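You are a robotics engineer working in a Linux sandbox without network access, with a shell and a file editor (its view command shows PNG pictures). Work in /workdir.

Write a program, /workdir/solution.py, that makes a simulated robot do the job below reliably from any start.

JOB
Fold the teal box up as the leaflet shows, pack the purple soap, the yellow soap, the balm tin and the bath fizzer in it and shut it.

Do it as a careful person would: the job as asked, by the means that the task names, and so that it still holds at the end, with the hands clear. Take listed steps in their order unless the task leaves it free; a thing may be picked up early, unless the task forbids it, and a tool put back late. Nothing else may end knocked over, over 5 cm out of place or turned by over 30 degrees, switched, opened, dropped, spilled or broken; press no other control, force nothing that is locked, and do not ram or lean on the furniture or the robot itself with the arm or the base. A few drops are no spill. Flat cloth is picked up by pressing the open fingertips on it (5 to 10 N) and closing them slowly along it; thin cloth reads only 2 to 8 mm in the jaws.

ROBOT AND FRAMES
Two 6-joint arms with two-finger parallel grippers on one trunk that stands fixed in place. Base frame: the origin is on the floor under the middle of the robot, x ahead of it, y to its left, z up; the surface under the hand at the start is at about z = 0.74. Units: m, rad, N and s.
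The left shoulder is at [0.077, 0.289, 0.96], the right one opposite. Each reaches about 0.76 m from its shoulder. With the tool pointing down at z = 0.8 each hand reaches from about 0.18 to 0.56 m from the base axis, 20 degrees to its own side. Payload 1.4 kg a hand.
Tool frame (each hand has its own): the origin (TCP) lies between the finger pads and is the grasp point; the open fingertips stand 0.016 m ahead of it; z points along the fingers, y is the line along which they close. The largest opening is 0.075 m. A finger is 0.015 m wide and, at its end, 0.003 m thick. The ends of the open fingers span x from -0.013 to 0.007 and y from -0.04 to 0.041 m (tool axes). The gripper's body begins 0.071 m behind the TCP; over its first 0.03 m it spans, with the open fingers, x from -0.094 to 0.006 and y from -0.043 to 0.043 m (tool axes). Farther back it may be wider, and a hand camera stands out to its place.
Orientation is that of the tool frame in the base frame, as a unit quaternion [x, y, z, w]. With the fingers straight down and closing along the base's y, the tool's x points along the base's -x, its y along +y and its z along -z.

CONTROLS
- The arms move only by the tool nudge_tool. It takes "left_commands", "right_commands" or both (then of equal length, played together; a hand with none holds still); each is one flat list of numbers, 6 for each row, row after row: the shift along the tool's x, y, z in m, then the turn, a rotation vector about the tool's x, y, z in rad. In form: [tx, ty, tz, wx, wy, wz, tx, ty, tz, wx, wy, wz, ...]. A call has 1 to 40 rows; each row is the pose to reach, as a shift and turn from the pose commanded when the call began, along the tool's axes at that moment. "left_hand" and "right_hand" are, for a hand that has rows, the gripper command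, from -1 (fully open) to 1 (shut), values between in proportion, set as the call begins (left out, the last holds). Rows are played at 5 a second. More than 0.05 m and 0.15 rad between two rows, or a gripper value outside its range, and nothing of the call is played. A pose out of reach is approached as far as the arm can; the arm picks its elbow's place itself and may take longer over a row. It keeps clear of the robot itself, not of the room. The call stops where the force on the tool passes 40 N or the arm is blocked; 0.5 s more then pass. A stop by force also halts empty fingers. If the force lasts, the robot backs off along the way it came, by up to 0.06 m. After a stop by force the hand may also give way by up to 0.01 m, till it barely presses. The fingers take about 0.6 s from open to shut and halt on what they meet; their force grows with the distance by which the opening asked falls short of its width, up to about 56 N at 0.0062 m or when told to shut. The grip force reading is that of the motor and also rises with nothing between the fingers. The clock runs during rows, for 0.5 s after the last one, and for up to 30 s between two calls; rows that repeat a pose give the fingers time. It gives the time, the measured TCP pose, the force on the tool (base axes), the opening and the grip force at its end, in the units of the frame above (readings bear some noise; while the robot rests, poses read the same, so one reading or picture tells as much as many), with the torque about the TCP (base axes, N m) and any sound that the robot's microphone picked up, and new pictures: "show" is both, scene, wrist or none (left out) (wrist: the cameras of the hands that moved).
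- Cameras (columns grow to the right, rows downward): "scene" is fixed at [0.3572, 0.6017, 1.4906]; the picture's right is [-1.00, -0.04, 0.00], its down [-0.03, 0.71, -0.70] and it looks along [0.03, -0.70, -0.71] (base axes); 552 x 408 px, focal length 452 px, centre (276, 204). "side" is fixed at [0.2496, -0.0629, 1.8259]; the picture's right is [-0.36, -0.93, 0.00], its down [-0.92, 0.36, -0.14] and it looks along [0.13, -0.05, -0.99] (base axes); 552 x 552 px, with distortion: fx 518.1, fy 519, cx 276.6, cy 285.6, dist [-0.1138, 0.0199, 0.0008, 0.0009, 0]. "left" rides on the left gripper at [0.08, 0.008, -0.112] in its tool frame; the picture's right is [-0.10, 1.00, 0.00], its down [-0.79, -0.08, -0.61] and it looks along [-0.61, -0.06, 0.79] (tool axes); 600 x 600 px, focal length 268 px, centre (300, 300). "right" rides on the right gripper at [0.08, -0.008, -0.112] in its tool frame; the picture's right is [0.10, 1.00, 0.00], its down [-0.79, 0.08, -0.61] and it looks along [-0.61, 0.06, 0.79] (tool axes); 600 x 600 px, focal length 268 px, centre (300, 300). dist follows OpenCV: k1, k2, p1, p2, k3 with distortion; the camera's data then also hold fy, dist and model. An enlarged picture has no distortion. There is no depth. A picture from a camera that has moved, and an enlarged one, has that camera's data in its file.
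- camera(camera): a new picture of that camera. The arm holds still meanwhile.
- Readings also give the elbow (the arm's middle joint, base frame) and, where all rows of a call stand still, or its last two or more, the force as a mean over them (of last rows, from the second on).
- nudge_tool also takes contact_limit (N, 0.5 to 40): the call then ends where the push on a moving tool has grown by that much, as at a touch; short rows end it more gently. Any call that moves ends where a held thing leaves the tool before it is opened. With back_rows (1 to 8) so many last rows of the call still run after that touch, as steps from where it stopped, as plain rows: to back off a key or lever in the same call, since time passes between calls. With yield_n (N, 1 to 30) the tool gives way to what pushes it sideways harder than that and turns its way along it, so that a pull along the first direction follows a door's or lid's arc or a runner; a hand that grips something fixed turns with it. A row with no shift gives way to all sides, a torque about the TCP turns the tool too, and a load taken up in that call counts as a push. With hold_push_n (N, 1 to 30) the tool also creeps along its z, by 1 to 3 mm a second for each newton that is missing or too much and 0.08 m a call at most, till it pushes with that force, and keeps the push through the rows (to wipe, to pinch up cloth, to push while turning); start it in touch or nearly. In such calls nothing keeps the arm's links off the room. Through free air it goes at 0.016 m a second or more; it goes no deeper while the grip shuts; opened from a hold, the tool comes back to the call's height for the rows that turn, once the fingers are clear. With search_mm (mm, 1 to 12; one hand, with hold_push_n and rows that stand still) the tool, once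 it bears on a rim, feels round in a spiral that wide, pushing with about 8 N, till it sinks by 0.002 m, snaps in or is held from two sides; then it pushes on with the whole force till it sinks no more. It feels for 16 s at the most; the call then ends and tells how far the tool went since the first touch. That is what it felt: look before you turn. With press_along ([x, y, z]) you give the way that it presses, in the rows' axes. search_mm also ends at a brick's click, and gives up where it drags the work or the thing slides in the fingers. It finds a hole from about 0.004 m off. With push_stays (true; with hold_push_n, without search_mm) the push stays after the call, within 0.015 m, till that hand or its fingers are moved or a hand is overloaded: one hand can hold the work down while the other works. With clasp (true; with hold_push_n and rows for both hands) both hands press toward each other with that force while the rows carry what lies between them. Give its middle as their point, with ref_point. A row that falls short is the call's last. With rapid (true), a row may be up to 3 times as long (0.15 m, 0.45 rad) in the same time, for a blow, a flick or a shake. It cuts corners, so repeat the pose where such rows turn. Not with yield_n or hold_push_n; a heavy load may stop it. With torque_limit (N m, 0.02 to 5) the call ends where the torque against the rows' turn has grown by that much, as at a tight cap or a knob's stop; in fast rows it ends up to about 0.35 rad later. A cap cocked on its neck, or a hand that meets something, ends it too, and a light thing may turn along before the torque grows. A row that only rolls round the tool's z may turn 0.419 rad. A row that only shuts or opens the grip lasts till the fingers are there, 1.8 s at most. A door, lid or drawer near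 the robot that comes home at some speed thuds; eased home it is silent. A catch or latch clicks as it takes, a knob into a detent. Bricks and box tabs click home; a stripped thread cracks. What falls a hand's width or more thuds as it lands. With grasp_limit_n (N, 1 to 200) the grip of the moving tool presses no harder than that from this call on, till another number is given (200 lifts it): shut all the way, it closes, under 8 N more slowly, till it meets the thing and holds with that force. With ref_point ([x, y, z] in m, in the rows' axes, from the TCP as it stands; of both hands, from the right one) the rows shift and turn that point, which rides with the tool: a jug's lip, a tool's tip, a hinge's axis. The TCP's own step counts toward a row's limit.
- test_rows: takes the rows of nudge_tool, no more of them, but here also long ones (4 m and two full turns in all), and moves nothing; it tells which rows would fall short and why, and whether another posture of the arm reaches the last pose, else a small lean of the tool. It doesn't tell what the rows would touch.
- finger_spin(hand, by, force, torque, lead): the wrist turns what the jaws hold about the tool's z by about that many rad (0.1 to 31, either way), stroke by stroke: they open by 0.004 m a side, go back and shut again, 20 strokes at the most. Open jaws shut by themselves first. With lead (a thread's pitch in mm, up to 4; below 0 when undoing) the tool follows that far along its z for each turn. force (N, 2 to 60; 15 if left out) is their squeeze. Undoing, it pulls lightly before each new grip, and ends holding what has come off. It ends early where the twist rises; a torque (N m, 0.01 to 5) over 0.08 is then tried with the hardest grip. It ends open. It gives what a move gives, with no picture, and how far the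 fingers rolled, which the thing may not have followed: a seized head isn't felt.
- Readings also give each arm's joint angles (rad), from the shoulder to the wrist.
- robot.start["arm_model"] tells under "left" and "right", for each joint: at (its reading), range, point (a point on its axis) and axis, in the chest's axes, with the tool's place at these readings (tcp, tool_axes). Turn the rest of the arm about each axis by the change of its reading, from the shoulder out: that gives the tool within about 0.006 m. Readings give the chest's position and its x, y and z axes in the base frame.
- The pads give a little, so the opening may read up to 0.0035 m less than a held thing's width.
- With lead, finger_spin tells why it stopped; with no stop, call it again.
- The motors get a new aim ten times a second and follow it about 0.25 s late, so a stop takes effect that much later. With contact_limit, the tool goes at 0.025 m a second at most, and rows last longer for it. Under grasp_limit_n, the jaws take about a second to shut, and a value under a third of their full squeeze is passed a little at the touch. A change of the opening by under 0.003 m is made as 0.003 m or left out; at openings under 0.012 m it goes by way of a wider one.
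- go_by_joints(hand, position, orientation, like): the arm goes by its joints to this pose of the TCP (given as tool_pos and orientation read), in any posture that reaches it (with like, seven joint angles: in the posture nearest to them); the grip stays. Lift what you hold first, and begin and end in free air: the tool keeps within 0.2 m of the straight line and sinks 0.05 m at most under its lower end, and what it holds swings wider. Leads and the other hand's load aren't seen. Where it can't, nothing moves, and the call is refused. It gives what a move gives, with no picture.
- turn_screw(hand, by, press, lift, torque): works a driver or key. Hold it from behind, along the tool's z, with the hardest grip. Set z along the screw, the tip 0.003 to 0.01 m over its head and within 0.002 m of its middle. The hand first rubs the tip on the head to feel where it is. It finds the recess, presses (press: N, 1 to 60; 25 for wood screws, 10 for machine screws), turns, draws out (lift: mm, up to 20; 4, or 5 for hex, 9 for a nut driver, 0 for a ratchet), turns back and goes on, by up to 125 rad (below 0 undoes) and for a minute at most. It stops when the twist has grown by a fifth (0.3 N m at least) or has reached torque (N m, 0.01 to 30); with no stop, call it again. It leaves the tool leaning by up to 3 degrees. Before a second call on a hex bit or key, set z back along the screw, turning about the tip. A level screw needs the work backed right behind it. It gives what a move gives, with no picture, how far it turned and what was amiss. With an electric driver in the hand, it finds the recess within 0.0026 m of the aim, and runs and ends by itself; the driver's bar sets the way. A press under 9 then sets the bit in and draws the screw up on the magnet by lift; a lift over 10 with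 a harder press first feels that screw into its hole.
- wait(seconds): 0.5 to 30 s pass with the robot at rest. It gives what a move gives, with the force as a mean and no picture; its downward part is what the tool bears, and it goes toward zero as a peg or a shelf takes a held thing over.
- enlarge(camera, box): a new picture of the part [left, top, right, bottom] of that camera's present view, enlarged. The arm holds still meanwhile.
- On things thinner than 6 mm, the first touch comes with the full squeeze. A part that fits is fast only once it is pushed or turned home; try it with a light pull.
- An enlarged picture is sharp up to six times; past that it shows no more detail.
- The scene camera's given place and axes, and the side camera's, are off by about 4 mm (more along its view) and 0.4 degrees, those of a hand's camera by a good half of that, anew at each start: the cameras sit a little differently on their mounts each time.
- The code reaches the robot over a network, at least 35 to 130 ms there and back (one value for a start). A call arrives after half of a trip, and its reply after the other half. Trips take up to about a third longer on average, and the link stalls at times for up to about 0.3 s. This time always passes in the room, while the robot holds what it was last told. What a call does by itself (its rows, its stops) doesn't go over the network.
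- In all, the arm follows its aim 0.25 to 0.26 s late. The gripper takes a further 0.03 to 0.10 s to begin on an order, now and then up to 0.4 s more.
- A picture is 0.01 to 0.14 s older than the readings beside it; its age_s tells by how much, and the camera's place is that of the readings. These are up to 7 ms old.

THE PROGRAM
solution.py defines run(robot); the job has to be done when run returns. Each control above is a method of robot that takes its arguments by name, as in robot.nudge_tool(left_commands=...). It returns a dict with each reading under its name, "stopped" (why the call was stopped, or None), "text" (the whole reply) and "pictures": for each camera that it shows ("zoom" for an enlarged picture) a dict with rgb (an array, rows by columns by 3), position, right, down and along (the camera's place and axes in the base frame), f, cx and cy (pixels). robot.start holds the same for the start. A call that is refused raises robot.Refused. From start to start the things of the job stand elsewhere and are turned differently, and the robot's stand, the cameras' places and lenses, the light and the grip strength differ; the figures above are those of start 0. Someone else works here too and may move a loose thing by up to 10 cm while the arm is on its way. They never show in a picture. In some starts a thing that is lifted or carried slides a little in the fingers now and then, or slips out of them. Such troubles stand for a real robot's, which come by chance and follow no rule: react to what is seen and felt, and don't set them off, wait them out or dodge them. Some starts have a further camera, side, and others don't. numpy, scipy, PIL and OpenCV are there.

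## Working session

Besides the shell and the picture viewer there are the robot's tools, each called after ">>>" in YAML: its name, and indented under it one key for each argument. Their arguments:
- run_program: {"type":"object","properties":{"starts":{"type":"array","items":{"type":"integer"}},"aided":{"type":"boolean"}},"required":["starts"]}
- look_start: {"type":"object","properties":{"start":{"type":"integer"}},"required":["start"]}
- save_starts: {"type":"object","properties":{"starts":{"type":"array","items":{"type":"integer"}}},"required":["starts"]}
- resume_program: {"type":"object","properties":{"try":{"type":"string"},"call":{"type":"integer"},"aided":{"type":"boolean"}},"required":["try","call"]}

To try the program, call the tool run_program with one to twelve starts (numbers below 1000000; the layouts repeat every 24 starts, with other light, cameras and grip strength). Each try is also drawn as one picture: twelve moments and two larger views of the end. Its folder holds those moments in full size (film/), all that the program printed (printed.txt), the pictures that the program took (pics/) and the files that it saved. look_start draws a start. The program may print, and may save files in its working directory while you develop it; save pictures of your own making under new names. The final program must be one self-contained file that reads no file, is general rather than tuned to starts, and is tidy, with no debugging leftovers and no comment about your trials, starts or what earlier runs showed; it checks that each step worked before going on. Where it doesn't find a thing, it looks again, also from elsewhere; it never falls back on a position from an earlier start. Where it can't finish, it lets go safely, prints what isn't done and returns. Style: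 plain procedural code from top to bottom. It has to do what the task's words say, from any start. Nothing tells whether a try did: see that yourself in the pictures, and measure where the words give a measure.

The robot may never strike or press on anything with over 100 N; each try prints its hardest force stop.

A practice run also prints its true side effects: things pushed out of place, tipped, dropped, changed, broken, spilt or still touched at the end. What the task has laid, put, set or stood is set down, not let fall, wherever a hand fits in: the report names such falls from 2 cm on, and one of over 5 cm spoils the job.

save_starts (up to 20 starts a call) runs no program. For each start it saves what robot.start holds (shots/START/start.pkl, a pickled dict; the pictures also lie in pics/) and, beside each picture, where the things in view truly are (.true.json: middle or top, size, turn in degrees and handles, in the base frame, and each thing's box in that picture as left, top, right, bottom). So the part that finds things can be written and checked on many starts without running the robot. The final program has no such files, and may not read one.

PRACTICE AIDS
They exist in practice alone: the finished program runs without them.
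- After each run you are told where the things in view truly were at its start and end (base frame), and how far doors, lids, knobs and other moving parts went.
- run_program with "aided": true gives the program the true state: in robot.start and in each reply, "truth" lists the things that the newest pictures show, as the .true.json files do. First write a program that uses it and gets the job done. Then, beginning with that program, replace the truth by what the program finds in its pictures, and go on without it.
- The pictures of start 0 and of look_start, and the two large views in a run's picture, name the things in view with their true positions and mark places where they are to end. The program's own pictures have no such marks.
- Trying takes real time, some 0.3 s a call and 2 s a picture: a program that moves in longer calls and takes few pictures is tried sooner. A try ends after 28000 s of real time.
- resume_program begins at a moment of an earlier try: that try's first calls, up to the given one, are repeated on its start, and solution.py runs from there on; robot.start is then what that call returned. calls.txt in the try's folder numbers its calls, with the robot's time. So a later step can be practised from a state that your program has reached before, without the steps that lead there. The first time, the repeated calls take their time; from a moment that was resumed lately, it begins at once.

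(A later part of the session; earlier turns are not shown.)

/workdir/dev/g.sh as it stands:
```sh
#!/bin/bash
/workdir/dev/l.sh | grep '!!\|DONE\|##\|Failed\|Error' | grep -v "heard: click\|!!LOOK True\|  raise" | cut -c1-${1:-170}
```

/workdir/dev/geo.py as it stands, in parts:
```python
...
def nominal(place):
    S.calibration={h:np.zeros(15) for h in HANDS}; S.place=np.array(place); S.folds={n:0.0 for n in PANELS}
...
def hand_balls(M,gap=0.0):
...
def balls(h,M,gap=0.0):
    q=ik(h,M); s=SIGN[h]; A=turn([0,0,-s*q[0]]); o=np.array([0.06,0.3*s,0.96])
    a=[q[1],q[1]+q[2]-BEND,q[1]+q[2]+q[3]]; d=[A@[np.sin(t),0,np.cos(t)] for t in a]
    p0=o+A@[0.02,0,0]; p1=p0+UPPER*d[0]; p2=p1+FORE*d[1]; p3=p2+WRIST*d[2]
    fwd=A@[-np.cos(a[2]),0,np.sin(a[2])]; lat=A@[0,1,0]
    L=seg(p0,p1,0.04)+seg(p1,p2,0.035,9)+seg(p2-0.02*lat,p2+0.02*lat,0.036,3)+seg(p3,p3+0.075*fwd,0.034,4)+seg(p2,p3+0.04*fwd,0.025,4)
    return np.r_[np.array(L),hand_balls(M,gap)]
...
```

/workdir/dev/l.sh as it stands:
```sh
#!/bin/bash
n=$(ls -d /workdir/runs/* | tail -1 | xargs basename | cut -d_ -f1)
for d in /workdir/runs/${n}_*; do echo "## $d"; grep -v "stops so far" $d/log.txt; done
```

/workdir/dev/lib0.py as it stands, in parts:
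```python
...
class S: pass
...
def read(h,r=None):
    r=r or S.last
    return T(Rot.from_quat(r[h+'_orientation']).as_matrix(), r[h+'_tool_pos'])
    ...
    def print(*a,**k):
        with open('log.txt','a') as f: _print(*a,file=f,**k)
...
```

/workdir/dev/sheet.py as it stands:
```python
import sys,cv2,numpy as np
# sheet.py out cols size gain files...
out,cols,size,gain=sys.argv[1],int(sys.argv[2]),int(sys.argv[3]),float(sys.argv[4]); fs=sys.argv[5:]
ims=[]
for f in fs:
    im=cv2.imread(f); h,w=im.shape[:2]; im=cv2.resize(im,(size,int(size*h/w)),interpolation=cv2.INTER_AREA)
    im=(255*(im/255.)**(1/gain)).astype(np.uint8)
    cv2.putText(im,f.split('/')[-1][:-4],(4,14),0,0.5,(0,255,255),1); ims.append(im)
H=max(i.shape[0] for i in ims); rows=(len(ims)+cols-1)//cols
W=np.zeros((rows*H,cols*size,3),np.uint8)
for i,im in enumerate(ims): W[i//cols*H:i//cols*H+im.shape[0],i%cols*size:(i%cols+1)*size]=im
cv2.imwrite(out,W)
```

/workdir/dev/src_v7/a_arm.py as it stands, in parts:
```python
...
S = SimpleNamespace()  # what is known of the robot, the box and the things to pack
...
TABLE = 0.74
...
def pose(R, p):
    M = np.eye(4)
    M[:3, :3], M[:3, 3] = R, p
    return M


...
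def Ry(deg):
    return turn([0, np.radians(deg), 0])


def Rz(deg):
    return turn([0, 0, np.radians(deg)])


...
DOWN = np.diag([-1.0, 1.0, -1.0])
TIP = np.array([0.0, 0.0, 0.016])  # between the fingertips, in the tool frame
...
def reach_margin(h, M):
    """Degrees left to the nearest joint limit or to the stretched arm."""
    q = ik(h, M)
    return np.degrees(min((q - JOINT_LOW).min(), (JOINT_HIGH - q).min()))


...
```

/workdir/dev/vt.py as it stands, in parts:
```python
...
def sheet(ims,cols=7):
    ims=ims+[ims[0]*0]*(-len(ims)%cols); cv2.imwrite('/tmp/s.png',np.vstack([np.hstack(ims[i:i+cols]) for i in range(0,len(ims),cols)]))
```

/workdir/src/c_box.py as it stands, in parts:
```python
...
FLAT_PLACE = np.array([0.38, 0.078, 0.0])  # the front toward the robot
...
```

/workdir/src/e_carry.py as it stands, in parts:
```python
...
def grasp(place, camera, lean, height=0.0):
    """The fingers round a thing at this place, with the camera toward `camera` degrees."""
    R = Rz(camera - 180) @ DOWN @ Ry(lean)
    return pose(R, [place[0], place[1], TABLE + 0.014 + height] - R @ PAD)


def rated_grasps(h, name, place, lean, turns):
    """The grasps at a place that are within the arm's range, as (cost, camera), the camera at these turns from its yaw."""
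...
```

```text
truly, at the start (base frame, m): teal box middle [0.394, 0.01, 0.741], turned -111.0 degrees; purple soap middle [0.426, 0.179, 0.751], turned 137.0 degrees; teal box inside top [0.396, 0.009, 0.743], turned -111.0 degrees; yellow soap middle [0.253, -0.265, 0.751], turned -175.0 degrees; balm tin middle [0.245, 0.231, 0.75], turned 130.0 degrees; bath fizzer middle [0.486, -0.266, 0.752], turned 159.0 degrees; teal box left front ear middle [0.34, 0.151, 0.741], turned to -0.0 degrees (shut 90.0, open 0.0); teal box wall top middle [0.279, 0.054, 0.741], turned to -0.0 degrees (shut 90.0, open 0.0); teal box inner wall middle [0.256, 0.062, 0.741], turned to 0.0 degrees (shut 90.0, open 0.0); teal box front wall middle [0.302, 0.045, 0.741], turned to -0.0 degrees (shut 90.0, open 0.0); teal box left side middle [0.434, 0.116, 0.741], turned to 0.0 degrees (shut 90.0, open 0.0); teal box right side middle [0.354, -0.096, 0.741], turned to 0.0 degrees (shut 90.0, open 0.0); teal box right front ear middle [0.26, -0.06, 0.741], turned to -0.0 degrees (shut 90.0, open 0.0); teal box left back ear middle [0.525, 0.081, 0.741], turned to 0.0 degrees (shut 90.0, open 0.0); teal box right back ear middle [0.445, -0.13, 0.741], turned to 0.0 degrees (shut 90.0, open 0.0); teal box back wall middle [0.486, -0.025, 0.741], turned to -0.0 degrees (shut 90.0, open 0.0)
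truly, at the end (base frame, m): teal box middle [0.365, -0.069, 0.741], turned 0.0 degrees; purple soap middle [0.325, -0.036, 0.754], turned 180.0 degrees; teal box inside top [0.365, -0.068, 0.743], turned 0.0 degrees; yellow soap middle [0.322, -0.089, 0.754], turned -180.0 degrees; balm tin middle [0.405, -0.032, 0.753], turned -167.0 degrees; bath fizzer middle [0.402, -0.09, 0.755], turned -104.0 degrees; teal box wall top middle [0.365, -0.143, 0.785], turned to 86.9 degrees (shut 90.0, open 0.0); teal box left front ear middle [0.3, -0.143, 0.763], turned to 89.5 degrees (shut 90.0, open 0.0); teal box lid middle [0.365, -0.062, 0.783], turned to 93.7 degrees (shut 90.0, open 0.0); teal box lid flap middle [0.365, -0.135, 0.765], turned to 85.8 degrees (shut 90.0, open 0.0); teal box inner wall middle [0.365, -0.139, 0.764], turned to 92.1 degrees (shut 90.0, open 0.0); teal box left lid wing middle [0.278, -0.065, 0.767], turned to 89.1 degrees (shut 90.0, open 0.0); teal box front wall middle [0.365, -0.146, 0.763], turned to 89.3 degrees (shut 90.0, open 0.0); teal box left side middle [0.273, -0.069, 0.763], turned to 89.5 degrees (shut 90.0, open 0.0); teal box right front ear middle [0.429, -0.143, 0.763], turned to 89.5 degrees (shut 90.0, open 0.0); teal box left back ear middle [0.298, 0.004, 0.763], turned to 89.3 degrees (shut 90.0, open 0.0)
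truly, parts that move: teal box left front ear turns from 90 (shut) to 0 (open) degrees: -0 at the start, -6 to 145.5 on the way, 89.5 at the end; teal box wall top turns from 90 (shut) to 0 (open) degrees: -0 at the start, -0 to 99.6 on the way, 86.9 at the end; teal box inner wall turns from 90 (shut) to 0 (open) degrees: 0 at the start, 0 to 109.3 on the way, 92.1 at the end; teal box front wall turns from 90 (shut) to 0 (open) degrees: -0 at the start, -0 to 90.6 on the way, 89.3 at the end; teal box left side turns from 90 (shut) to 0 (open) degrees: 0 at the start, 0 to 137.3 on the way, 89.5 at the end; teal box right side turns from 90 (shut) to 0 (open) degrees: 0 at the start, 0 to 135.8 on the way, 89.5 at the end; teal box right front ear turns from 90 (shut) to 0 (open) degrees: -0 at the start, -3 to 152.5 on the way, 89.5 at the end; teal box left back ear turns from 90 (shut) to 0 (open) degrees: 0 at the start, -6 to 147.3 on the way, 89.3 at the end

start 193: the program ran to its end; ended at 955 s after 724 calls; force stops 0; side effects: none; picture: runs/175_start193/film.png
truly, at the start (base frame, m): teal box middle [0.417, 0.082, 0.741], turned -86.0 degrees; purple soap middle [0.517, 0.274, 0.751], turned 9.0 degrees; teal box inside top [0.418, 0.082, 0.743], turned -86.0 degrees; yellow soap middle [0.409, -0.383, 0.751], turned 153.0 degrees; balm tin middle [0.338, 0.294, 0.75], turned -80.0 degrees; bath fizzer middle [0.62, -0.145, 0.752], turned -24.0 degrees; teal box left front ear middle [0.309, 0.188, 0.741], turned to -0.0 degrees (shut 90.0, open 0.0); teal box left side middle [0.409, 0.194, 0.741], turned to 0.0 degrees (shut 90.0, open 0.0); teal box right front ear middle [0.324, -0.038, 0.741], turned to -0.0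 degrees (shut 90.0, open 0.0); teal box front wall middle [0.319, 0.075, 0.741], turned to -0.0 degrees (shut 90.0, open 0.0); teal box wall top middle [0.294, 0.074, 0.741], turned to -0.0 degrees (shut 90.0, open 0.0); teal box inner wall middle [0.269, 0.072, 0.741], turned to 0.0 degrees (shut 90.0, open 0.0); teal box right side middle [0.424, -0.031, 0.741], turned to 0.0 degrees (shut 90.0, open 0.0); teal box left back ear middle [0.507, 0.2, 0.741], turned to 0.0 degrees (shut 90.0, open 0.0); teal box back wall middle [0.515, 0.088, 0.741], turned to -0.0 degrees (shut 90.0, open 0.0); teal box right back ear middle [0.521, -0.025, 0.741], turned to 0.0 degrees (shut 90.0, open 0.0)
truly, at the end (base frame, m): teal box middle [0.368, -0.072, 0.741], turned -1.0 degrees; purple soap middle [0.329, -0.031, 0.754], turned -3.0 degrees; teal box inside top [0.368, -0.07, 0.743], turned -1.0 degrees; yellow soap middle [0.325, -0.09, 0.754], turned 179.0 degrees; balm tin middle [0.409, -0.032, 0.753], turned -76.0 degrees; bath fizzer middle [0.403, -0.092, 0.755], turned -40.0 degrees; teal box wall top middle [0.367, -0.145, 0.785], turned to 85.0 degrees (shut 90.0, open 0.0); teal box left front ear middle [0.302, -0.144, 0.763], turned to 89.5 degrees (shut 90.0, open 0.0); teal box lid middle [0.368, -0.065, 0.784], turned to 93.6 degrees (shut 90.0, open 0.0); teal box lid flap middle [0.367, -0.137, 0.765], turned to 85.9 degrees (shut 90.0, open 0.0); teal box left lid wing middle [0.281, -0.066, 0.767], turned to 91.7 degrees (shut 90.0, open 0.0); teal box inner wall middle [0.367, -0.142, 0.764], turned to 94.0 degrees (shut 90.0, open 0.0); teal box front wall middle [0.367, -0.149, 0.763], turned to 89.3 degrees (shut 90.0, open 0.0); teal box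 left side middle [0.276, -0.071, 0.763], turned to 89.2 degrees (shut 90.0, open 0.0); teal box left back ear middle [0.301, 0.002, 0.763], turned to 89.3 degrees (shut 90.0, open 0.0); teal box back wall middle [0.368, 0.006, 0.763], turned to 87.1 degrees (shut 90.0, open 0.0)
truly, parts that move: teal box left front ear turns from 90 (shut) to 0 (open) degrees: -0 at the start, -4.9 to 144.7 on the way, 89.5 at the end; teal box left side turns from 90 (shut) to 0 (open) degrees: 0 at the start, 0 to 136.7 on the way, 89.2 at the end; teal box right front ear turns from 90 (shut) to 0 (open) degrees: -0 at the start, -2.4 to 150.7 on the way, 89.5 at the end; teal box front wall turns from 90 (shut) to 0 (open) degrees: -0 at the start, -0 to 90.6 on the way, 89.3 at the end; teal box wall top turns from 90 (shut) to 0 (open) degrees: -0 at the start, -0 to 99.3 on the way, 85 at the end; teal box inner wall turns from 90 (shut) to 0 (open) degrees: 0 at the start, 0 to 108.7 on the way, 94 at the end; teal box right side turns from 90 (shut) to 0 (open) degrees: 0 at the start, 0 to 135.5 on the way, 89.2 at the end; teal box left back ear turns from 90 (shut) to 0 (open) degrees: 0 at the start, -4.9 to 147.2 on the way, 89.3 at the end

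start 194: the program ran to its end; ended at 990 s after 716 calls; force stops 0; side effects: none; picture: runs/175_start194/film.png
truly, at the start (base frame, m): teal box middle [0.337, 0.037, 0.741], turned -92.0 degrees; purple soap middle [0.291, 0.367, 0.751], turned -171.0 degrees; teal box inside top [0.339, 0.037, 0.743], turned -92.0 degrees; yellow soap middle [0.244, -0.247, 0.751], turned -47.0 degrees; balm tin middle [0.493, 0.247, 0.75], turned -131.0 degrees; bath fizzer middle [0.365, -0.213, 0.752], turned -140.0 degrees; teal box right front ear middle [0.234, -0.073, 0.741], turned to -0.0 degrees (shut 90.0, open 0.0); teal box left front ear middle [0.24, 0.153, 0.741], turned to -0.0 degrees (shut 90.0, open 0.0); teal box left side middle [0.34, 0.15, 0.741], turned to 0.0 degrees (shut 90.0, open 0.0); teal box right side middle [0.334, -0.076, 0.741], turned to 0.0 degrees (shut 90.0, open 0.0); teal box front wall middle [0.239, 0.04, 0.741], turned to -0.0 degrees (shut 90.0, open 0.0); teal box wall top middle [0.214, 0.041, 0.741], turned to -0.0 degrees (shut 90.0, open 0.0); teal box inner wall middle [0.19, 0.041, 0.741], turned to 0.0 degrees (shut 90.0, open 0.0); teal box left back ear middle [0.438, 0.147, 0.741], turned to 0.0 degrees (shut 90.0, open 0.0); teal box right back ear middle [0.431, -0.078, 0.741], turned to 0.0 degrees (shut 90.0, open 0.0); teal box back wall middle [0.435, 0.034, 0.741], turned to -0.0 degrees (shut 90.0, open 0.0)
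truly, at the end (base frame, m): teal box middle [0.364, -0.069, 0.741], turned 0.0 degrees; purple soap middle [0.324, -0.031, 0.754], turned 178.0 degrees; teal box inside top [0.364, -0.067, 0.743], turned 0.0 degrees; bath fizzer middle [0.398, -0.085, 0.755], turned -160.0 degrees; teal box wall top middle [0.364, -0.142, 0.785], turned to 83.6 degrees (shut 90.0, open 0.0); teal box left front ear middle [0.299, -0.142, 0.763], turned to 89.5 degrees (shut 90.0, open 0.0); teal box lid middle [0.364, -0.062, 0.784], turned to 93.0 degrees (shut 90.0, open 0.0); teal box lid flap middle [0.364, -0.134, 0.766], turned to 86.6 degrees (shut 90.0, open 0.0); teal box inner wall middle [0.364, -0.139, 0.764], turned to 95.4 degrees (shut 90.0, open 0.0); teal box front wall middle [0.364, -0.146, 0.763], turned to 89.3 degrees (shut 90.0, open 0.0); teal box left lid wing middle [0.278, -0.064, 0.767], turned to 91.3 degrees (shut 90.0, open 0.0); teal box left side middle [0.272, -0.068, 0.763], turned to 89.2 degrees (shut 90.0, open 0.0); teal box right front ear middle [0.429, -0.143, 0.763], turned to 89.5 degrees (shut 90.0, open 0.0); teal box left back ear middle [0.297, 0.005, 0.763], turned to 89.3 degrees (shut 90.0, open 0.0); teal box back wall middle [0.365, 0.009, 0.763], turned to 87.6 degrees (shut 90.0, open 0.0); teal box right lid wing middle [0.451, -0.065, 0.767], turned to 91.7 degrees (shut 90.0, open 0.0)
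truly, parts that move: teal box right front ear turns from 90 (shut) to 0 (open) degrees: -0 at the start, -2.8 to 148.3 on the way, 89.5 at the end; teal box left front ear turns from 90 (shut) to 0 (open) degrees: -0 at the start, -6 to 144.3 on the way, 89.5 at the end; teal box left side turns from 90 (shut) to 0 (open) degrees: 0 at the start, 0 to 137.2 on the way, 89.2 at the end; teal box right side turns from 90 (shut) to 0 (open) degrees: 0 at the start, 0 to 135.7 on the way, 89.2 at the end; teal box front wall turns from 90 (shut) to 0 (open) degrees: -0 at the start, -0 to 92.1 on the way, 89.3 at the end; teal box wall top turns from 90 (shut) to 0 (open) degrees: -0 at the start, -0 to 98.1 on the way, 83.6 at the end; teal box inner wall turns from 90 (shut) to 0 (open) degrees: 0 at the start, 0 to 109.7 on the way, 95.4 at the end; teal box left back ear turns from 90 (shut) to 0 (open) degrees: 0 at the start, -5.9 to 146.9 on the way, 89.3 at the end

start 195: the program ran to its end; ended at 987 s after 704 calls; force stops 0; side effects: none; picture: runs/175_start195/film.png
truly, at the start (base frame, m): teal box middle [0.385, 0.051, 0.741], turned -48.0 degrees; purple soap middle [0.44, 0.322, 0.751], turned -97.0 degrees; teal box inside top [0.386, 0.052, 0.743], turned -48.0 degrees; yellow soap middle [0.382, -0.248, 0.751], turned 100.0 degrees; balm tin middle [0.271, 0.351, 0.75], turned -93.0 degrees; bath fizzer middle [0.502, -0.255, 0.752], turned -157.0 degrees; teal box left back ear middle [0.381, 0.2, 0.741], turned to 0.0 degrees (shut 90.0, open 0.0); teal box inner wall middle [0.275, -0.048, 0.741], turned to 0.0 degrees (shut 90.0, open 0.0); teal box wall top middle [0.293, -0.032, 0.741], turned to -0.0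 degrees (shut 90.0, open 0.0); teal box right front ear middle [0.386, -0.1, 0.741], turned to -0.0 degrees (shut 90.0, open 0.0); teal box left side middle [0.309, 0.135, 0.741], turned to 0.0 degrees (shut 90.0, open 0.0); teal box front wall middle [0.312, -0.015, 0.741], turned to -0.0 degrees (shut 90.0, open 0.0); teal box back wall middle [0.458, 0.117, 0.741], turned to -0.0 degrees (shut 90.0, open 0.0); teal box left lid wing middle [0.459, 0.258, 0.741], turned to 0.0 degrees (shut 90.0, open 0.0); teal box right side middle [0.461, -0.033, 0.741], turned to 0.0 degrees (shut 90.0, open 0.0); teal box left front ear middle [0.234, 0.067, 0.741], turned to -0.0 degrees (shut 90.0, open 0.0)
truly, at the end (base frame, m): teal box middle [0.365, -0.072, 0.741], turned -1.0 degrees; teal box inside top [0.365, -0.07, 0.743], turned -1.0 degrees; yellow soap middle [0.324, -0.088, 0.754], turned 179.0 degrees; balm tin middle [0.404, -0.032, 0.753], turned -122.0 degrees; bath fizzer middle [0.402, -0.09, 0.755], turned 127.0 degrees; teal box wall top middle [0.364, -0.145, 0.785], turned to 85.9 degrees (shut 90.0, open 0.0); teal box left front ear middle [0.3, -0.144, 0.763], turned to 89.5 degrees (shut 90.0, open 0.0); teal box lid middle [0.366, -0.065, 0.783], turned to 93.8 degrees (shut 90.0, open 0.0); teal box lid flap middle [0.364, -0.137, 0.765], turned to 85.7 degrees (shut 90.0, open 0.0); teal box inner wall middle [0.364, -0.141, 0.764], turned to 93.1 degrees (shut 90.0, open 0.0); teal box left lid wing middle [0.279, -0.066, 0.767], turned to 91.5 degrees (shut 90.0, open 0.0); teal box front wall middle [0.364, -0.148, 0.763], turned to 89.3 degrees (shut 90.0, open 0.0); teal box left side middle [0.274, -0.07, 0.763], turned to 89.4 degrees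 (shut 90.0, open 0.0); teal box right front ear middle [0.429, -0.146, 0.763], turned to 89.5 degrees (shut 90.0, open 0.0); teal box left back ear middle [0.299, 0.003, 0.763], turned to 89.3 degrees (shut 90.0, open 0.0); teal box back wall middle [0.367, 0.006, 0.763], turned to 87.1 degrees (shut 90.0, open 0.0)
truly, parts that move: teal box left back ear turns from 90 (shut) to 0 (open) degrees: 0 at the start, -5.6 to 147.1 on the way, 89.3 at the end; teal box inner wall turns from 90 (shut) to 0 (open) degrees: 0 at the start, 0 to 108.6 on the way, 93.1 at the end; teal box wall top turns from 90 (shut) to 0 (open) degrees: -0 at the start, -0 to 99 on the way, 85.9 at the end; teal box right front ear turns from 90 (shut) to 0 (open) degrees: -0 at the start, -2.7 to 150 on the way, 89.5 at the end; teal box left side turns from 90 (shut) to 0 (open) degrees: 0 at the start, 0 to 137.1 on the way, 89.4 at the end; teal box front wall turns from 90 (shut) to 0 (open) degrees: -0 at the start, -0 to 90.6 on the way, 89.3 at the end; teal box back wall turns from 90 (shut) to 0 (open) degrees: -0 at the start, -1.1 to 90.7 on the way, 87.1 at the end; teal box left lid wing turns from 90 (shut) to 0 (open) degrees: 0 at the start, 0 to 156.4 on the way, 91.5 at the end

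start 196: the program ran to its end; ended at 1020 s after 712 calls; force stops 0; side effects: none; picture: runs/175_start196/film.png
truly, at the start (base frame, m): teal box middle [0.456, -0.064, 0.741], turned -102.0 degrees; purple soap middle [0.367, 0.288, 0.751], turned 32.0 degrees; teal box inside top [0.458, -0.064, 0.743], turned -102.0 degrees; yellow soap middle [0.516, -0.263, 0.751], turned -139.0 degrees; balm tin middle [0.615, 0.089, 0.75], turned 100.0 degrees; bath fizzer middle [0.488, -0.423, 0.752], turned 87.0 degrees; teal box inner wall middle [0.312, -0.032, 0.741], turned to 0.0 degrees (shut 90.0, open 0.0); teal box left front ear middle [0.383, 0.068, 0.741], turned to -0.0 degrees (shut 90.0, open 0.0); teal box wall top middle [0.336, -0.037, 0.741], turned to -0.0 degrees (shut 90.0, open 0.0); teal box front wall middle [0.36, -0.042, 0.741], turned to -0.0 degrees (shut 90.0, open 0.0); teal box left side middle [0.481, 0.047, 0.741], turned to 0.0 degrees (shut 90.0, open 0.0); teal box right front ear middle [0.334, -0.152, 0.741], turned to -0.0 degrees (shut 90.0, open 0.0); teal box right side middle [0.432, -0.174, 0.741], turned to 0.0 degrees (shut 90.0, open 0.0); teal box left back ear middle [0.576, 0.026, 0.741], turned to 0.0 degrees (shut 90.0, open 0.0); teal box back wall middle [0.552, -0.085, 0.741], turned to -0.0 degrees (shut 90.0, open 0.0); teal box right back ear middle [0.527, -0.195, 0.741], turned to 0.0 degrees (shut 90.0, open 0.0)
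truly, at the end (base frame, m): teal box middle [0.365, -0.068, 0.741], turned 0.0 degrees; purple soap middle [0.325, -0.027, 0.754], turned -2.0 degrees; teal box inside top [0.365, -0.066, 0.743], turned 0.0 degrees; yellow soap middle [0.325, -0.081, 0.754], turned 180.0 degrees; balm tin middle [0.403, -0.027, 0.753], turned 131.0 degrees; bath fizzer middle [0.403, -0.085, 0.755], turned -162.0 degrees; teal box wall top middle [0.365, -0.142, 0.785], turned to 85.4 degrees (shut 90.0, open 0.0); teal box left front ear middle [0.301, -0.142, 0.763], turned to 89.5 degrees (shut 90.0, open 0.0); teal box lid middle [0.365, -0.061, 0.784], turned to 93.6 degrees (shut 90.0, open 0.0); teal box lid flap middle [0.365, -0.133, 0.765], turned to 85.9 degrees (shut 90.0, open 0.0); teal box left lid wing middle [0.279, -0.064, 0.767], turned to 91.6 degrees (shut 90.0, open 0.0); teal box inner wall middle [0.365, -0.138, 0.764], turned to 93.6 degrees (shut 90.0, open 0.0); teal box front wall middle [0.365, -0.145, 0.763], turned to 89.3 degrees (shut 90.0, open 0.0); teal box left side middle [0.273, -0.068, 0.763], turned to 89.3 degrees (shut 90.0, open 0.0); teal box right front ear middle [0.43, -0.142, 0.763], turned to 89.5 degrees (shut 90.0, open 0.0); teal box left back ear middle [0.298, 0.005, 0.763], turned to 89.3 degrees (shut 90.0, open 0.0)
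truly, parts that move: teal box inner wall turns from 90 (shut) to 0 (open) degrees: 0 at the start, 0 to 108.9 on the way, 93.6 at the end; teal box left front ear turns from 90 (shut) to 0 (open) degrees: -0 at the start, -3.5 to 142.9 on the way, 89.5 at the end; teal box wall top turns from 90 (shut) to 0 (open) degrees: -0 at the start, -0 to 98.8 on the way, 85.4 at the end; teal box front wall turns from 90 (shut) to 0 (open) degrees: -0 at the start, -0 to 90.6 on the way, 89.3 at the end; teal box left side turns from 90 (shut) to 0 (open) degrees: 0 at the start, 0 to 136.1 on the way, 89.3 at the end; teal box right front ear turns from 90 (shut) to 0 (open) degrees: -0 at the start, -3.2 to 150.4 on the way, 89.5 at the end; teal box right side turns from 90 (shut) to 0 (open) degrees: 0 at the start, 0 to 135.9 on the way, 89.2 at the end; teal box left back ear turns from 90 (shut) to 0 (open) degrees: 0 at the start, -3.5 to 149.1 on the way, 89.3 at the end

start 197: the program ran to its end; ended at 953 s after 718 calls; force stops 0; side effects: none; picture: runs/175_start197/film.png
truly, at the start (base frame, m): teal box middle [0.311, 0.036, 0.741], turned -113.0 degrees; purple soap middle [0.261, 0.307, 0.751], turned -16.0 degrees; teal box inside top [0.313, 0.036, 0.743], turned -113.0 degrees; yellow soap middle [0.245, -0.38, 0.751], turned 60.0 degrees; balm tin middle [0.509, 0.145, 0.75], turned 39.0 degrees; bath fizzer middle [0.232, -0.254, 0.752], turned 128.0 degrees; teal box left side middle [0.356, 0.14, 0.741], turned to 0.0 degrees (shut 90.0, open 0.0); teal box left front ear middle [0.264, 0.18, 0.741], turned to -0.0 degrees (shut 90.0, open 0.0); teal box front wall middle [0.221, 0.075, 0.741], turned to -0.0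 degrees (shut 90.0, open 0.0); teal box wall top middle [0.198, 0.085, 0.741], turned to -0.0 degrees (shut 90.0, open 0.0); teal box left back ear middle [0.446, 0.102, 0.741], turned to 0.0 degrees (shut 90.0, open 0.0); teal box right back ear middle [0.357, -0.106, 0.741], turned to 0.0 degrees (shut 90.0, open 0.0); teal box right side middle [0.267, -0.068, 0.741], turned to 0.0 degrees (shut 90.0, open 0.0); teal box inner wall middle [0.176, 0.095, 0.741], turned to 0.0 degrees (shut 90.0, open 0.0); teal box back wall middle [0.402, -0.002, 0.741], turned to -0.0 degrees (shut 90.0, open 0.0); teal box right lid wing middle [0.449, -0.135, 0.741], turned to 0.0 degrees (shut 90.0, open 0.0)
truly, at the end (base frame, m): teal box middle [0.366, -0.074, 0.741], turned -1.0 degrees; purple soap middle [0.327, -0.037, 0.754], turned -2.0 degrees; teal box inside top [0.366, -0.072, 0.743], turned -1.0 degrees; yellow soap middle [0.324, -0.092, 0.754], turned -2.0 degrees; balm tin middle [0.406, -0.036, 0.753], turned 105.0 degrees; bath fizzer middle [0.398, -0.093, 0.755], turned -165.0 degrees; teal box wall top middle [0.365, -0.147, 0.785], turned to 85.3 degrees (shut 90.0, open 0.0); teal box left front ear middle [0.3, -0.146, 0.763], turned to 89.5 degrees (shut 90.0, open 0.0); teal box lid middle [0.366, -0.067, 0.783], turned to 93.7 degrees (shut 90.0, open 0.0); teal box lid flap middle [0.365, -0.139, 0.765], turned to 85.8 degrees (shut 90.0, open 0.0); teal box left lid wing middle [0.28, -0.068, 0.767], turned to 91.6 degrees (shut 90.0, open 0.0); teal box inner wall middle [0.365, -0.144, 0.764], turned to 93.7 degrees (shut 90.0, open 0.0); teal box front wall middle [0.365, -0.151, 0.763], turned to 89.3 degrees (shut 90.0, open 0.0); teal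 box left side middle [0.274, -0.073, 0.763], turned to 89.3 degrees (shut 90.0, open 0.0); teal box right front ear middle [0.43, -0.148, 0.763], turned to 89.5 degrees (shut 90.0, open 0.0); teal box left back ear middle [0.3, 0.001, 0.763], turned to 89.3 degrees (shut 90.0, open 0.0)
truly, parts that move: teal box left side turns from 90 (shut) to 0 (open) degrees: 0 at the start, 0 to 136.5 on the way, 89.3 at the end; teal box left front ear turns from 90 (shut) to 0 (open) degrees: -0 at the start, -4.5 to 139.9 on the way, 89.5 at the end; teal box front wall turns from 90 (shut) to 0 (open) degrees: -0 at the start, -0 to 90.6 on the way, 89.3 at the end; teal box wall top turns from 90 (shut) to 0 (open) degrees: -0 at the start, -0 to 99.4 on the way, 85.3 at the end; teal box left back ear turns from 90 (shut) to 0 (open) degrees: 0 at the start, -4.4 to 146.2 on the way, 89.3 at the end; teal box right back ear turns from 90 (shut) to 0 (open) degrees: 0 at the start, -3.5 to 148.7 on the way, 89.3 at the end; teal box right side turns from 90 (shut) to 0 (open) degrees: 0 at the start, 0 to 136.1 on the way, 89.3 at the end; teal box inner wall turns from 90 (shut) to 0 (open) degrees: 0 at the start, 0 to 110.5 on the way, 93.7 at the end
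```

```bash
cd /workdir; dev/g.sh 140 | grep -v " !! [0-9]* \(stopped\|left hand out\|right hand out\)" | head -70
```

```text
## /workdir/runs/175_start179
596 !!STOP 422 stopped in row 7 (right hand): the force on the tool passed its limit at 40 N (the readings are from after the stop); the com
598 !!FAILED pack ['bath fizzer'] a move was cut short
978 DONE
## /workdir/runs/175_start181
100 !!FAILED park ['balm tin'] the balm tin is not where it was seen
109 !!FAILED park ['balm tin'] the balm tin is out of reach
118 !!FAILED park ['balm tin'] the balm tin is out of reach
128 !!FAILED park ['balm tin'] the balm tin is out of reach
138 !!FAILED park ['balm tin'] the balm tin is out of reach
147 !!FAILED park ['balm tin'] the balm tin is out of reach
157 !!FAILED park ['balm tin'] the balm tin is out of reach
166 !!FAILED park ['balm tin'] the balm tin is out of reach
    clear_table(); fold_tray(); pack_things(); shut_lid(); ALL('end'); LOG('DONE')
<run_path>.Failed: the balm tin is out of reach
## /workdir/runs/175_start184
78 !!FAILED park ['purple soap'] the purple soap is not where it was seen
1002 DONE
## /workdir/runs/175_start185
37 !!STOP 34 stopped in row 24 (right hand): the held thing left the tool; the commanded pose is now the measured one []
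43 !!FAILED park ['yellow soap'] a move was cut short
55 !!FAILED park ['yellow soap'] the yellow soap is not where it was seen
120 !!STOP 92 None ["oached as far as the arm can: row 2 (row 2: the arm would meet the robot's body; short by 0.003 m and 0.0 rad)"]
120 !!FAILED park ['purple soap'] a move was cut short
240 !!STOP 194 stopped in row 5 (left hand): the force on the tool passed its limit at 40 N (the readings are from after the stop); the comm
242 !!FAILED crease_side ['right'] a move was cut short
1012 DONE
## /workdir/runs/175_start190
77 !!FAILED park ['purple soap'] the purple soap is not where it was seen
254 !!DRIFT right 5.3 1.1
279 !!FAILED place_box [] the box could not be brought into reach
747 !!DRIFT right 5.4 0.7
748 !!DRIFT right 5.3 0.7
1084 !!DRIFT right 5.7 1.1
1085 DONE
## /workdir/runs/175_start191
459 !!STOP 322 stopped in row 1 (right hand): the held thing left the tool; the commanded pose is now the measured one []
461 !!FAILED lock_front [] a move was cut short
963 !!DRIFT right 7.7 1.4
964 DONE
## /workdir/runs/175_start192
935 DONE
## /workdir/runs/175_start193
539 !!STOP 395 stopped in row 8 (left hand): the held thing left the tool; the commanded pose is now the measured one []
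542 !!FAILED pack ['balm tin'] a move was cut short
955 DONE
## /workdir/runs/175_start194
598 !!FAILED pack ['bath fizzer'] the bath fizzer is not where it was seen
988 DONE
## /workdir/runs/175_start195
457 !!DRIFT left 5.1 0.9
459 !!DRIFT left 5.1 0.9
986 DONE
## /workdir/runs/175_start196
98 !!UNSEEN yellow soap
1018 DONE
## /workdir/runs/175_start197
952 DONE
```

```bash
cd /workdir && awk '$1>585 && $1<625' runs/175_start179/log.txt | grep -v "stops so\|!! " | cut -c1-250; sed -n 414,423p runs/175_start179/calls.txt | tr '\n' ';'; cat > dev/w8.py <<'EOF'
exec(open('/workdir/dev/geo.py').read())
nominal(FLAT_PLACE); S.things={}
def far(f):
    best=0
    for d in np.arange(0.5,0.8,0.004):
        if f(np.array([0.06+d,0.3,0])): best=d
    return round(best,3)
for lean in (-30,-42,-46,-50):
    print(lean,far(lambda p: rated_grasps('left','balm tin',p,lean,range(0,360,15))), far(lambda p: reach_margin('left',grasp(p,180,lean))>1), 'cam z',(hand_balls(grasp([0.6,0.3],180,lean))@[0,0,1,-1]).min()-TABLE)
print('needed',np.hypot(0.728-0.06,0.216-0.3))
for tilt in (40,50,60,70):
  for roll in (0,45,90,110):
    R=Ry(-tilt)@DOWN@Rz(roll)
    M=lambda p,z=0.01: pose(R,np.r_[p[:2],TABLE+z]-R@TIP)
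    print(tilt,roll,far(lambda p: min(reach_margin('left',M(p)),reach_margin('left',M(p,0.05)))>1), round((balls('left',M(np.array([0.72,0.3])))@[0,0,1,-1]).min()-TABLE,3))
EOF
python3 dev/w8.py; python3 - <<'EOF'
import glob,re
import numpy as np
d=[]
for f in glob.glob('/workdir/runs/*/log.txt'):
    for l in open(f):
        m=re.search(r'gripped (\w+ \w+) \[\s*([-\d.]+)\s+([-\d.]+).*\'hand\': \'(\w+)',l)
        if m: d.append((round(np.hypot(float(m[2])-0.06,float(m[3])-(0.3 if m[4]=='left' else -0.3)),3),f.split('/')[-2]))
print(sorted(d)[-14:])
EOF
```

```text
592 round bath fizzer [ 0.322  -0.4629  0.7535] [ 0.4  0.2 -0.1]
596 gripped bath fizzer [ 0.3258 -0.4626 -0.0239] {'cost': np.float64(15.426796357254373), 'hand': 'right', 'goal': array([ 0.4049, -0.0847,  3.1655]), 'lean': -15, 'width': 0.046, 'first': np.float64(143.50553769810358), 'last': np.float64(181.37203
596 !!STOP 422 stopped in row 7 (right hand): the force on the tool passed its limit at 40 N (the readings are from after the stop); the commanded pose is now the measured one []
598 !!FAILED pack ['bath fizzer'] a move was cut short
609 found [ 0.3705 -0.0653  1.5941] {}
611 found [ 0.3705 -0.0653  1.5941] {}
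618 round bath fizzer [ 0.3488 -0.4221  0.7536] [ 0.1  0.  -0.1]
622 gripped bath fizzer [ 0.3517 -0.4233  2.4814] {'cost': np.float64(18.057448084885554), 'hand': 'right', 'goal': array([ 0.4049, -0.0845,  3.1649]), 'lean': -15, 'width': 0.046, 'first': np.float64(155.97060143655526), 'last': np.float64(181.33743
414 586.2 s test_rows;415 589.2 s nudge_tool;416 589.3 s camera;417 590.3 s nudge_tool;418 590.4 s camera;419 591.2 s nudge_tool;420 592.4 s nudge_tool;421 596.0 s nudge_tool;422 597.8 s nudge_tool;423 598.6 s nudge_tool;-30 0.608 0.62 cam z 0.003169872981077848
-42 0.66 0.668 cam z 0.0026003616281010666
-46 0.676 0.684 cam z 0.0024913295453343753
-50 0.692 0.696 cam z 0.0024237508497344518
needed 0.6732607221574713
40 0 0.66 0.006
40 45 0.672 0.006
40 90 0.696 0.008
40 110 0.708 0.007
50 0 0.7 0.005
50 45 0.708 0.006
50 90 0.724 0.008
50 110 0.732 0.007
60 0 0.732 -0.015
60 45 0.736 0.005
60 90 0.748 0.007
60 110 0.752 -0.007
70 0 0.752 -0.042
70 45 0.752 -0.019
70 90 0.756 -0.0
70 110 0.76 -0.027
[(np.float64(0.576), '141_start73'), (np.float64(0.585), '145_start73'), (np.float64(0.586), '155_start121'), (np.float64(0.586), '163_start145'), (np.float64(0.587), '175_start193'), (np.float64(0.589), '141_start76'), (np.float64(0.589), '144_start76'), (np.float64(0.598), '155_start124'), (np.float64(0.598), '163_start148'), (np.float64(0.599), '145_start76'), (np.float64(0.599), '175_start196'), (np.float64(0.62), '140_start37'), (np.float64(0.621), '131_start13'), (np.float64(0.635), '173_start181')]
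```

```bash
cd /workdir && grep " 422 \| 423 \| 424 " runs/175_start179/log.txt | cut -c1-300; python3 - <<'EOF'
import glob
run='175_start179'
pics=sorted((int(f.split('/')[-1].split('_')[0]),f) for f in glob.glob(f'/workdir/runs/{run}/pics/*.png')); pics=[p for p in pics if p[0]>0]
cams=[c for c in (l.split() for l in open(f'/workdir/runs/{run}/calls.txt')) if c[3] in('camera','enlarge')]
fs=[p[1] for p,c in zip(pics,cams) if 415<int(c[0])<434]
import os; os.system('python3 dev/sheet.py /tmp/s.png 4 380 1.5 '+' '.join(fs[:4]))
EOF
```

```text
596 !!STOP 422 stopped in row 7 (right hand): the force on the tool passed its limit at 40 N (the readings are from after the stop); the commanded pose is now the measured one []
596 !! 422 stopped in row 7 (right hand): the force on the tool passed its limit at 40 N (the readings are from after the stop); the commanded pose is now the measured one
```

View /tmp/s.png

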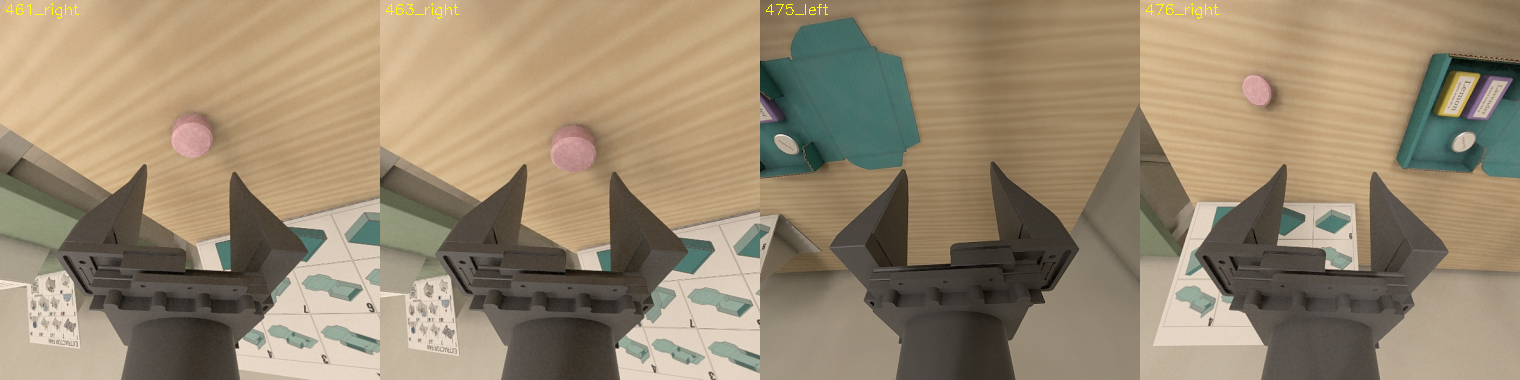

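```bash
cd /workdir && ls && ls dev src && wc -l src/* && grep -n "\-42" src/*.py && cat dev/m.sh dev/full.sh dev/final.py
```

```text
__pycache__
dev
pics
runs
shots
solution.py
src
start0
dev:
b.sh
cal.pkl
cal1.py
cal2.py
cal3.py
campos.py
d_fold_iron.bak
dry.py
dryall.py
e.sh
e1.py
e10.py
e2.py
e3.py
e4.py
e5.py
e6.py
e7.py
e8.py
e9.py
ed.py
f.sh
final.py
final_v1.py
final_v5.py
final_v7.py
flakes.py
full.sh
g.sh
geo.py
harness.py
l.sh
layouts.py
leaf.pkl
leaf.py
lib0.py
lk.py
ll.sh
m.sh
main.py
mc.py
pic2call.py
replay.py
s.sh
sheet.py
src_v1
src_v2
src_v3
src_v4
src_v5
src_v6
src_v7
t1.py
t10.py
t2.py
t3.py
t4.py
t5.py
t6.py
t7.py
t8.py
t9.py
vis0.py
vt.py
w1.py
w2.py
w3.py
w4.py
w5.py
w6.py
w7.py
w8.py
x.sh

src:
a_arm.py
b_see.py
bb_things.py
c_box.py
d_fold.py
e_carry.py
f_lid.py
g_run.py
  289 src/a_arm.py
  334 src/b_see.py
   92 src/bb_things.py
  254 src/c_box.py
  323 src/d_fold.py
  196 src/e_carry.py
  283 src/f_lid.py
   56 src/g_run.py
 1827 total
src/e_carry.py:50:    for (h, goal), lean in product(goals, (0, -15, -30) if packing else (0, -15, 15, -30, 30, -42)):
#!/bin/bash
# m.sh  (main on stdin)
cat > /workdir/dev/main.py; cat /workdir/src/*.py /workdir/dev/harness.py /workdir/dev/main.py > /workdir/solution.py; python3 -m py_compile /workdir/solution.py && python3 -m pyflakes /workdir/solution.py 2>/dev/null | grep undefined
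#!/bin/bash
/workdir/dev/m.sh <<'EOT'
def main(robot):
    START(robot)
    _run_stages()
def _run_stages():
    clear_table(); fold_tray(); pack_things(); shut_lid(); ALL('end'); LOG('DONE')
EOT
true
import re,glob,sys
s=''.join(open(f).read() for f in sorted(glob.glob('/workdir/src/*.py')))
s='\n'.join(l for l in s.split('\n') if not re.match(r'\s*(LOG|ALL|TELL|TELL_LID|SNAP|CHECK)\(',l))
s=s.replace("        except Failed as failure:\n            if failures","        except Failed:\n            if failures").replace("    off = look_at(h, name)","    look_at(h, name)")
s=re.sub(r'\n{4,}','\n\n\n',s)
open(sys.argv[1] if len(sys.argv)>1 else '/workdir/solution.py','w').write(s)
compile(s,'solution','exec')
print(len(s.split('\n')),'lines; longest',max(map(len,s.split('\n'))))
```

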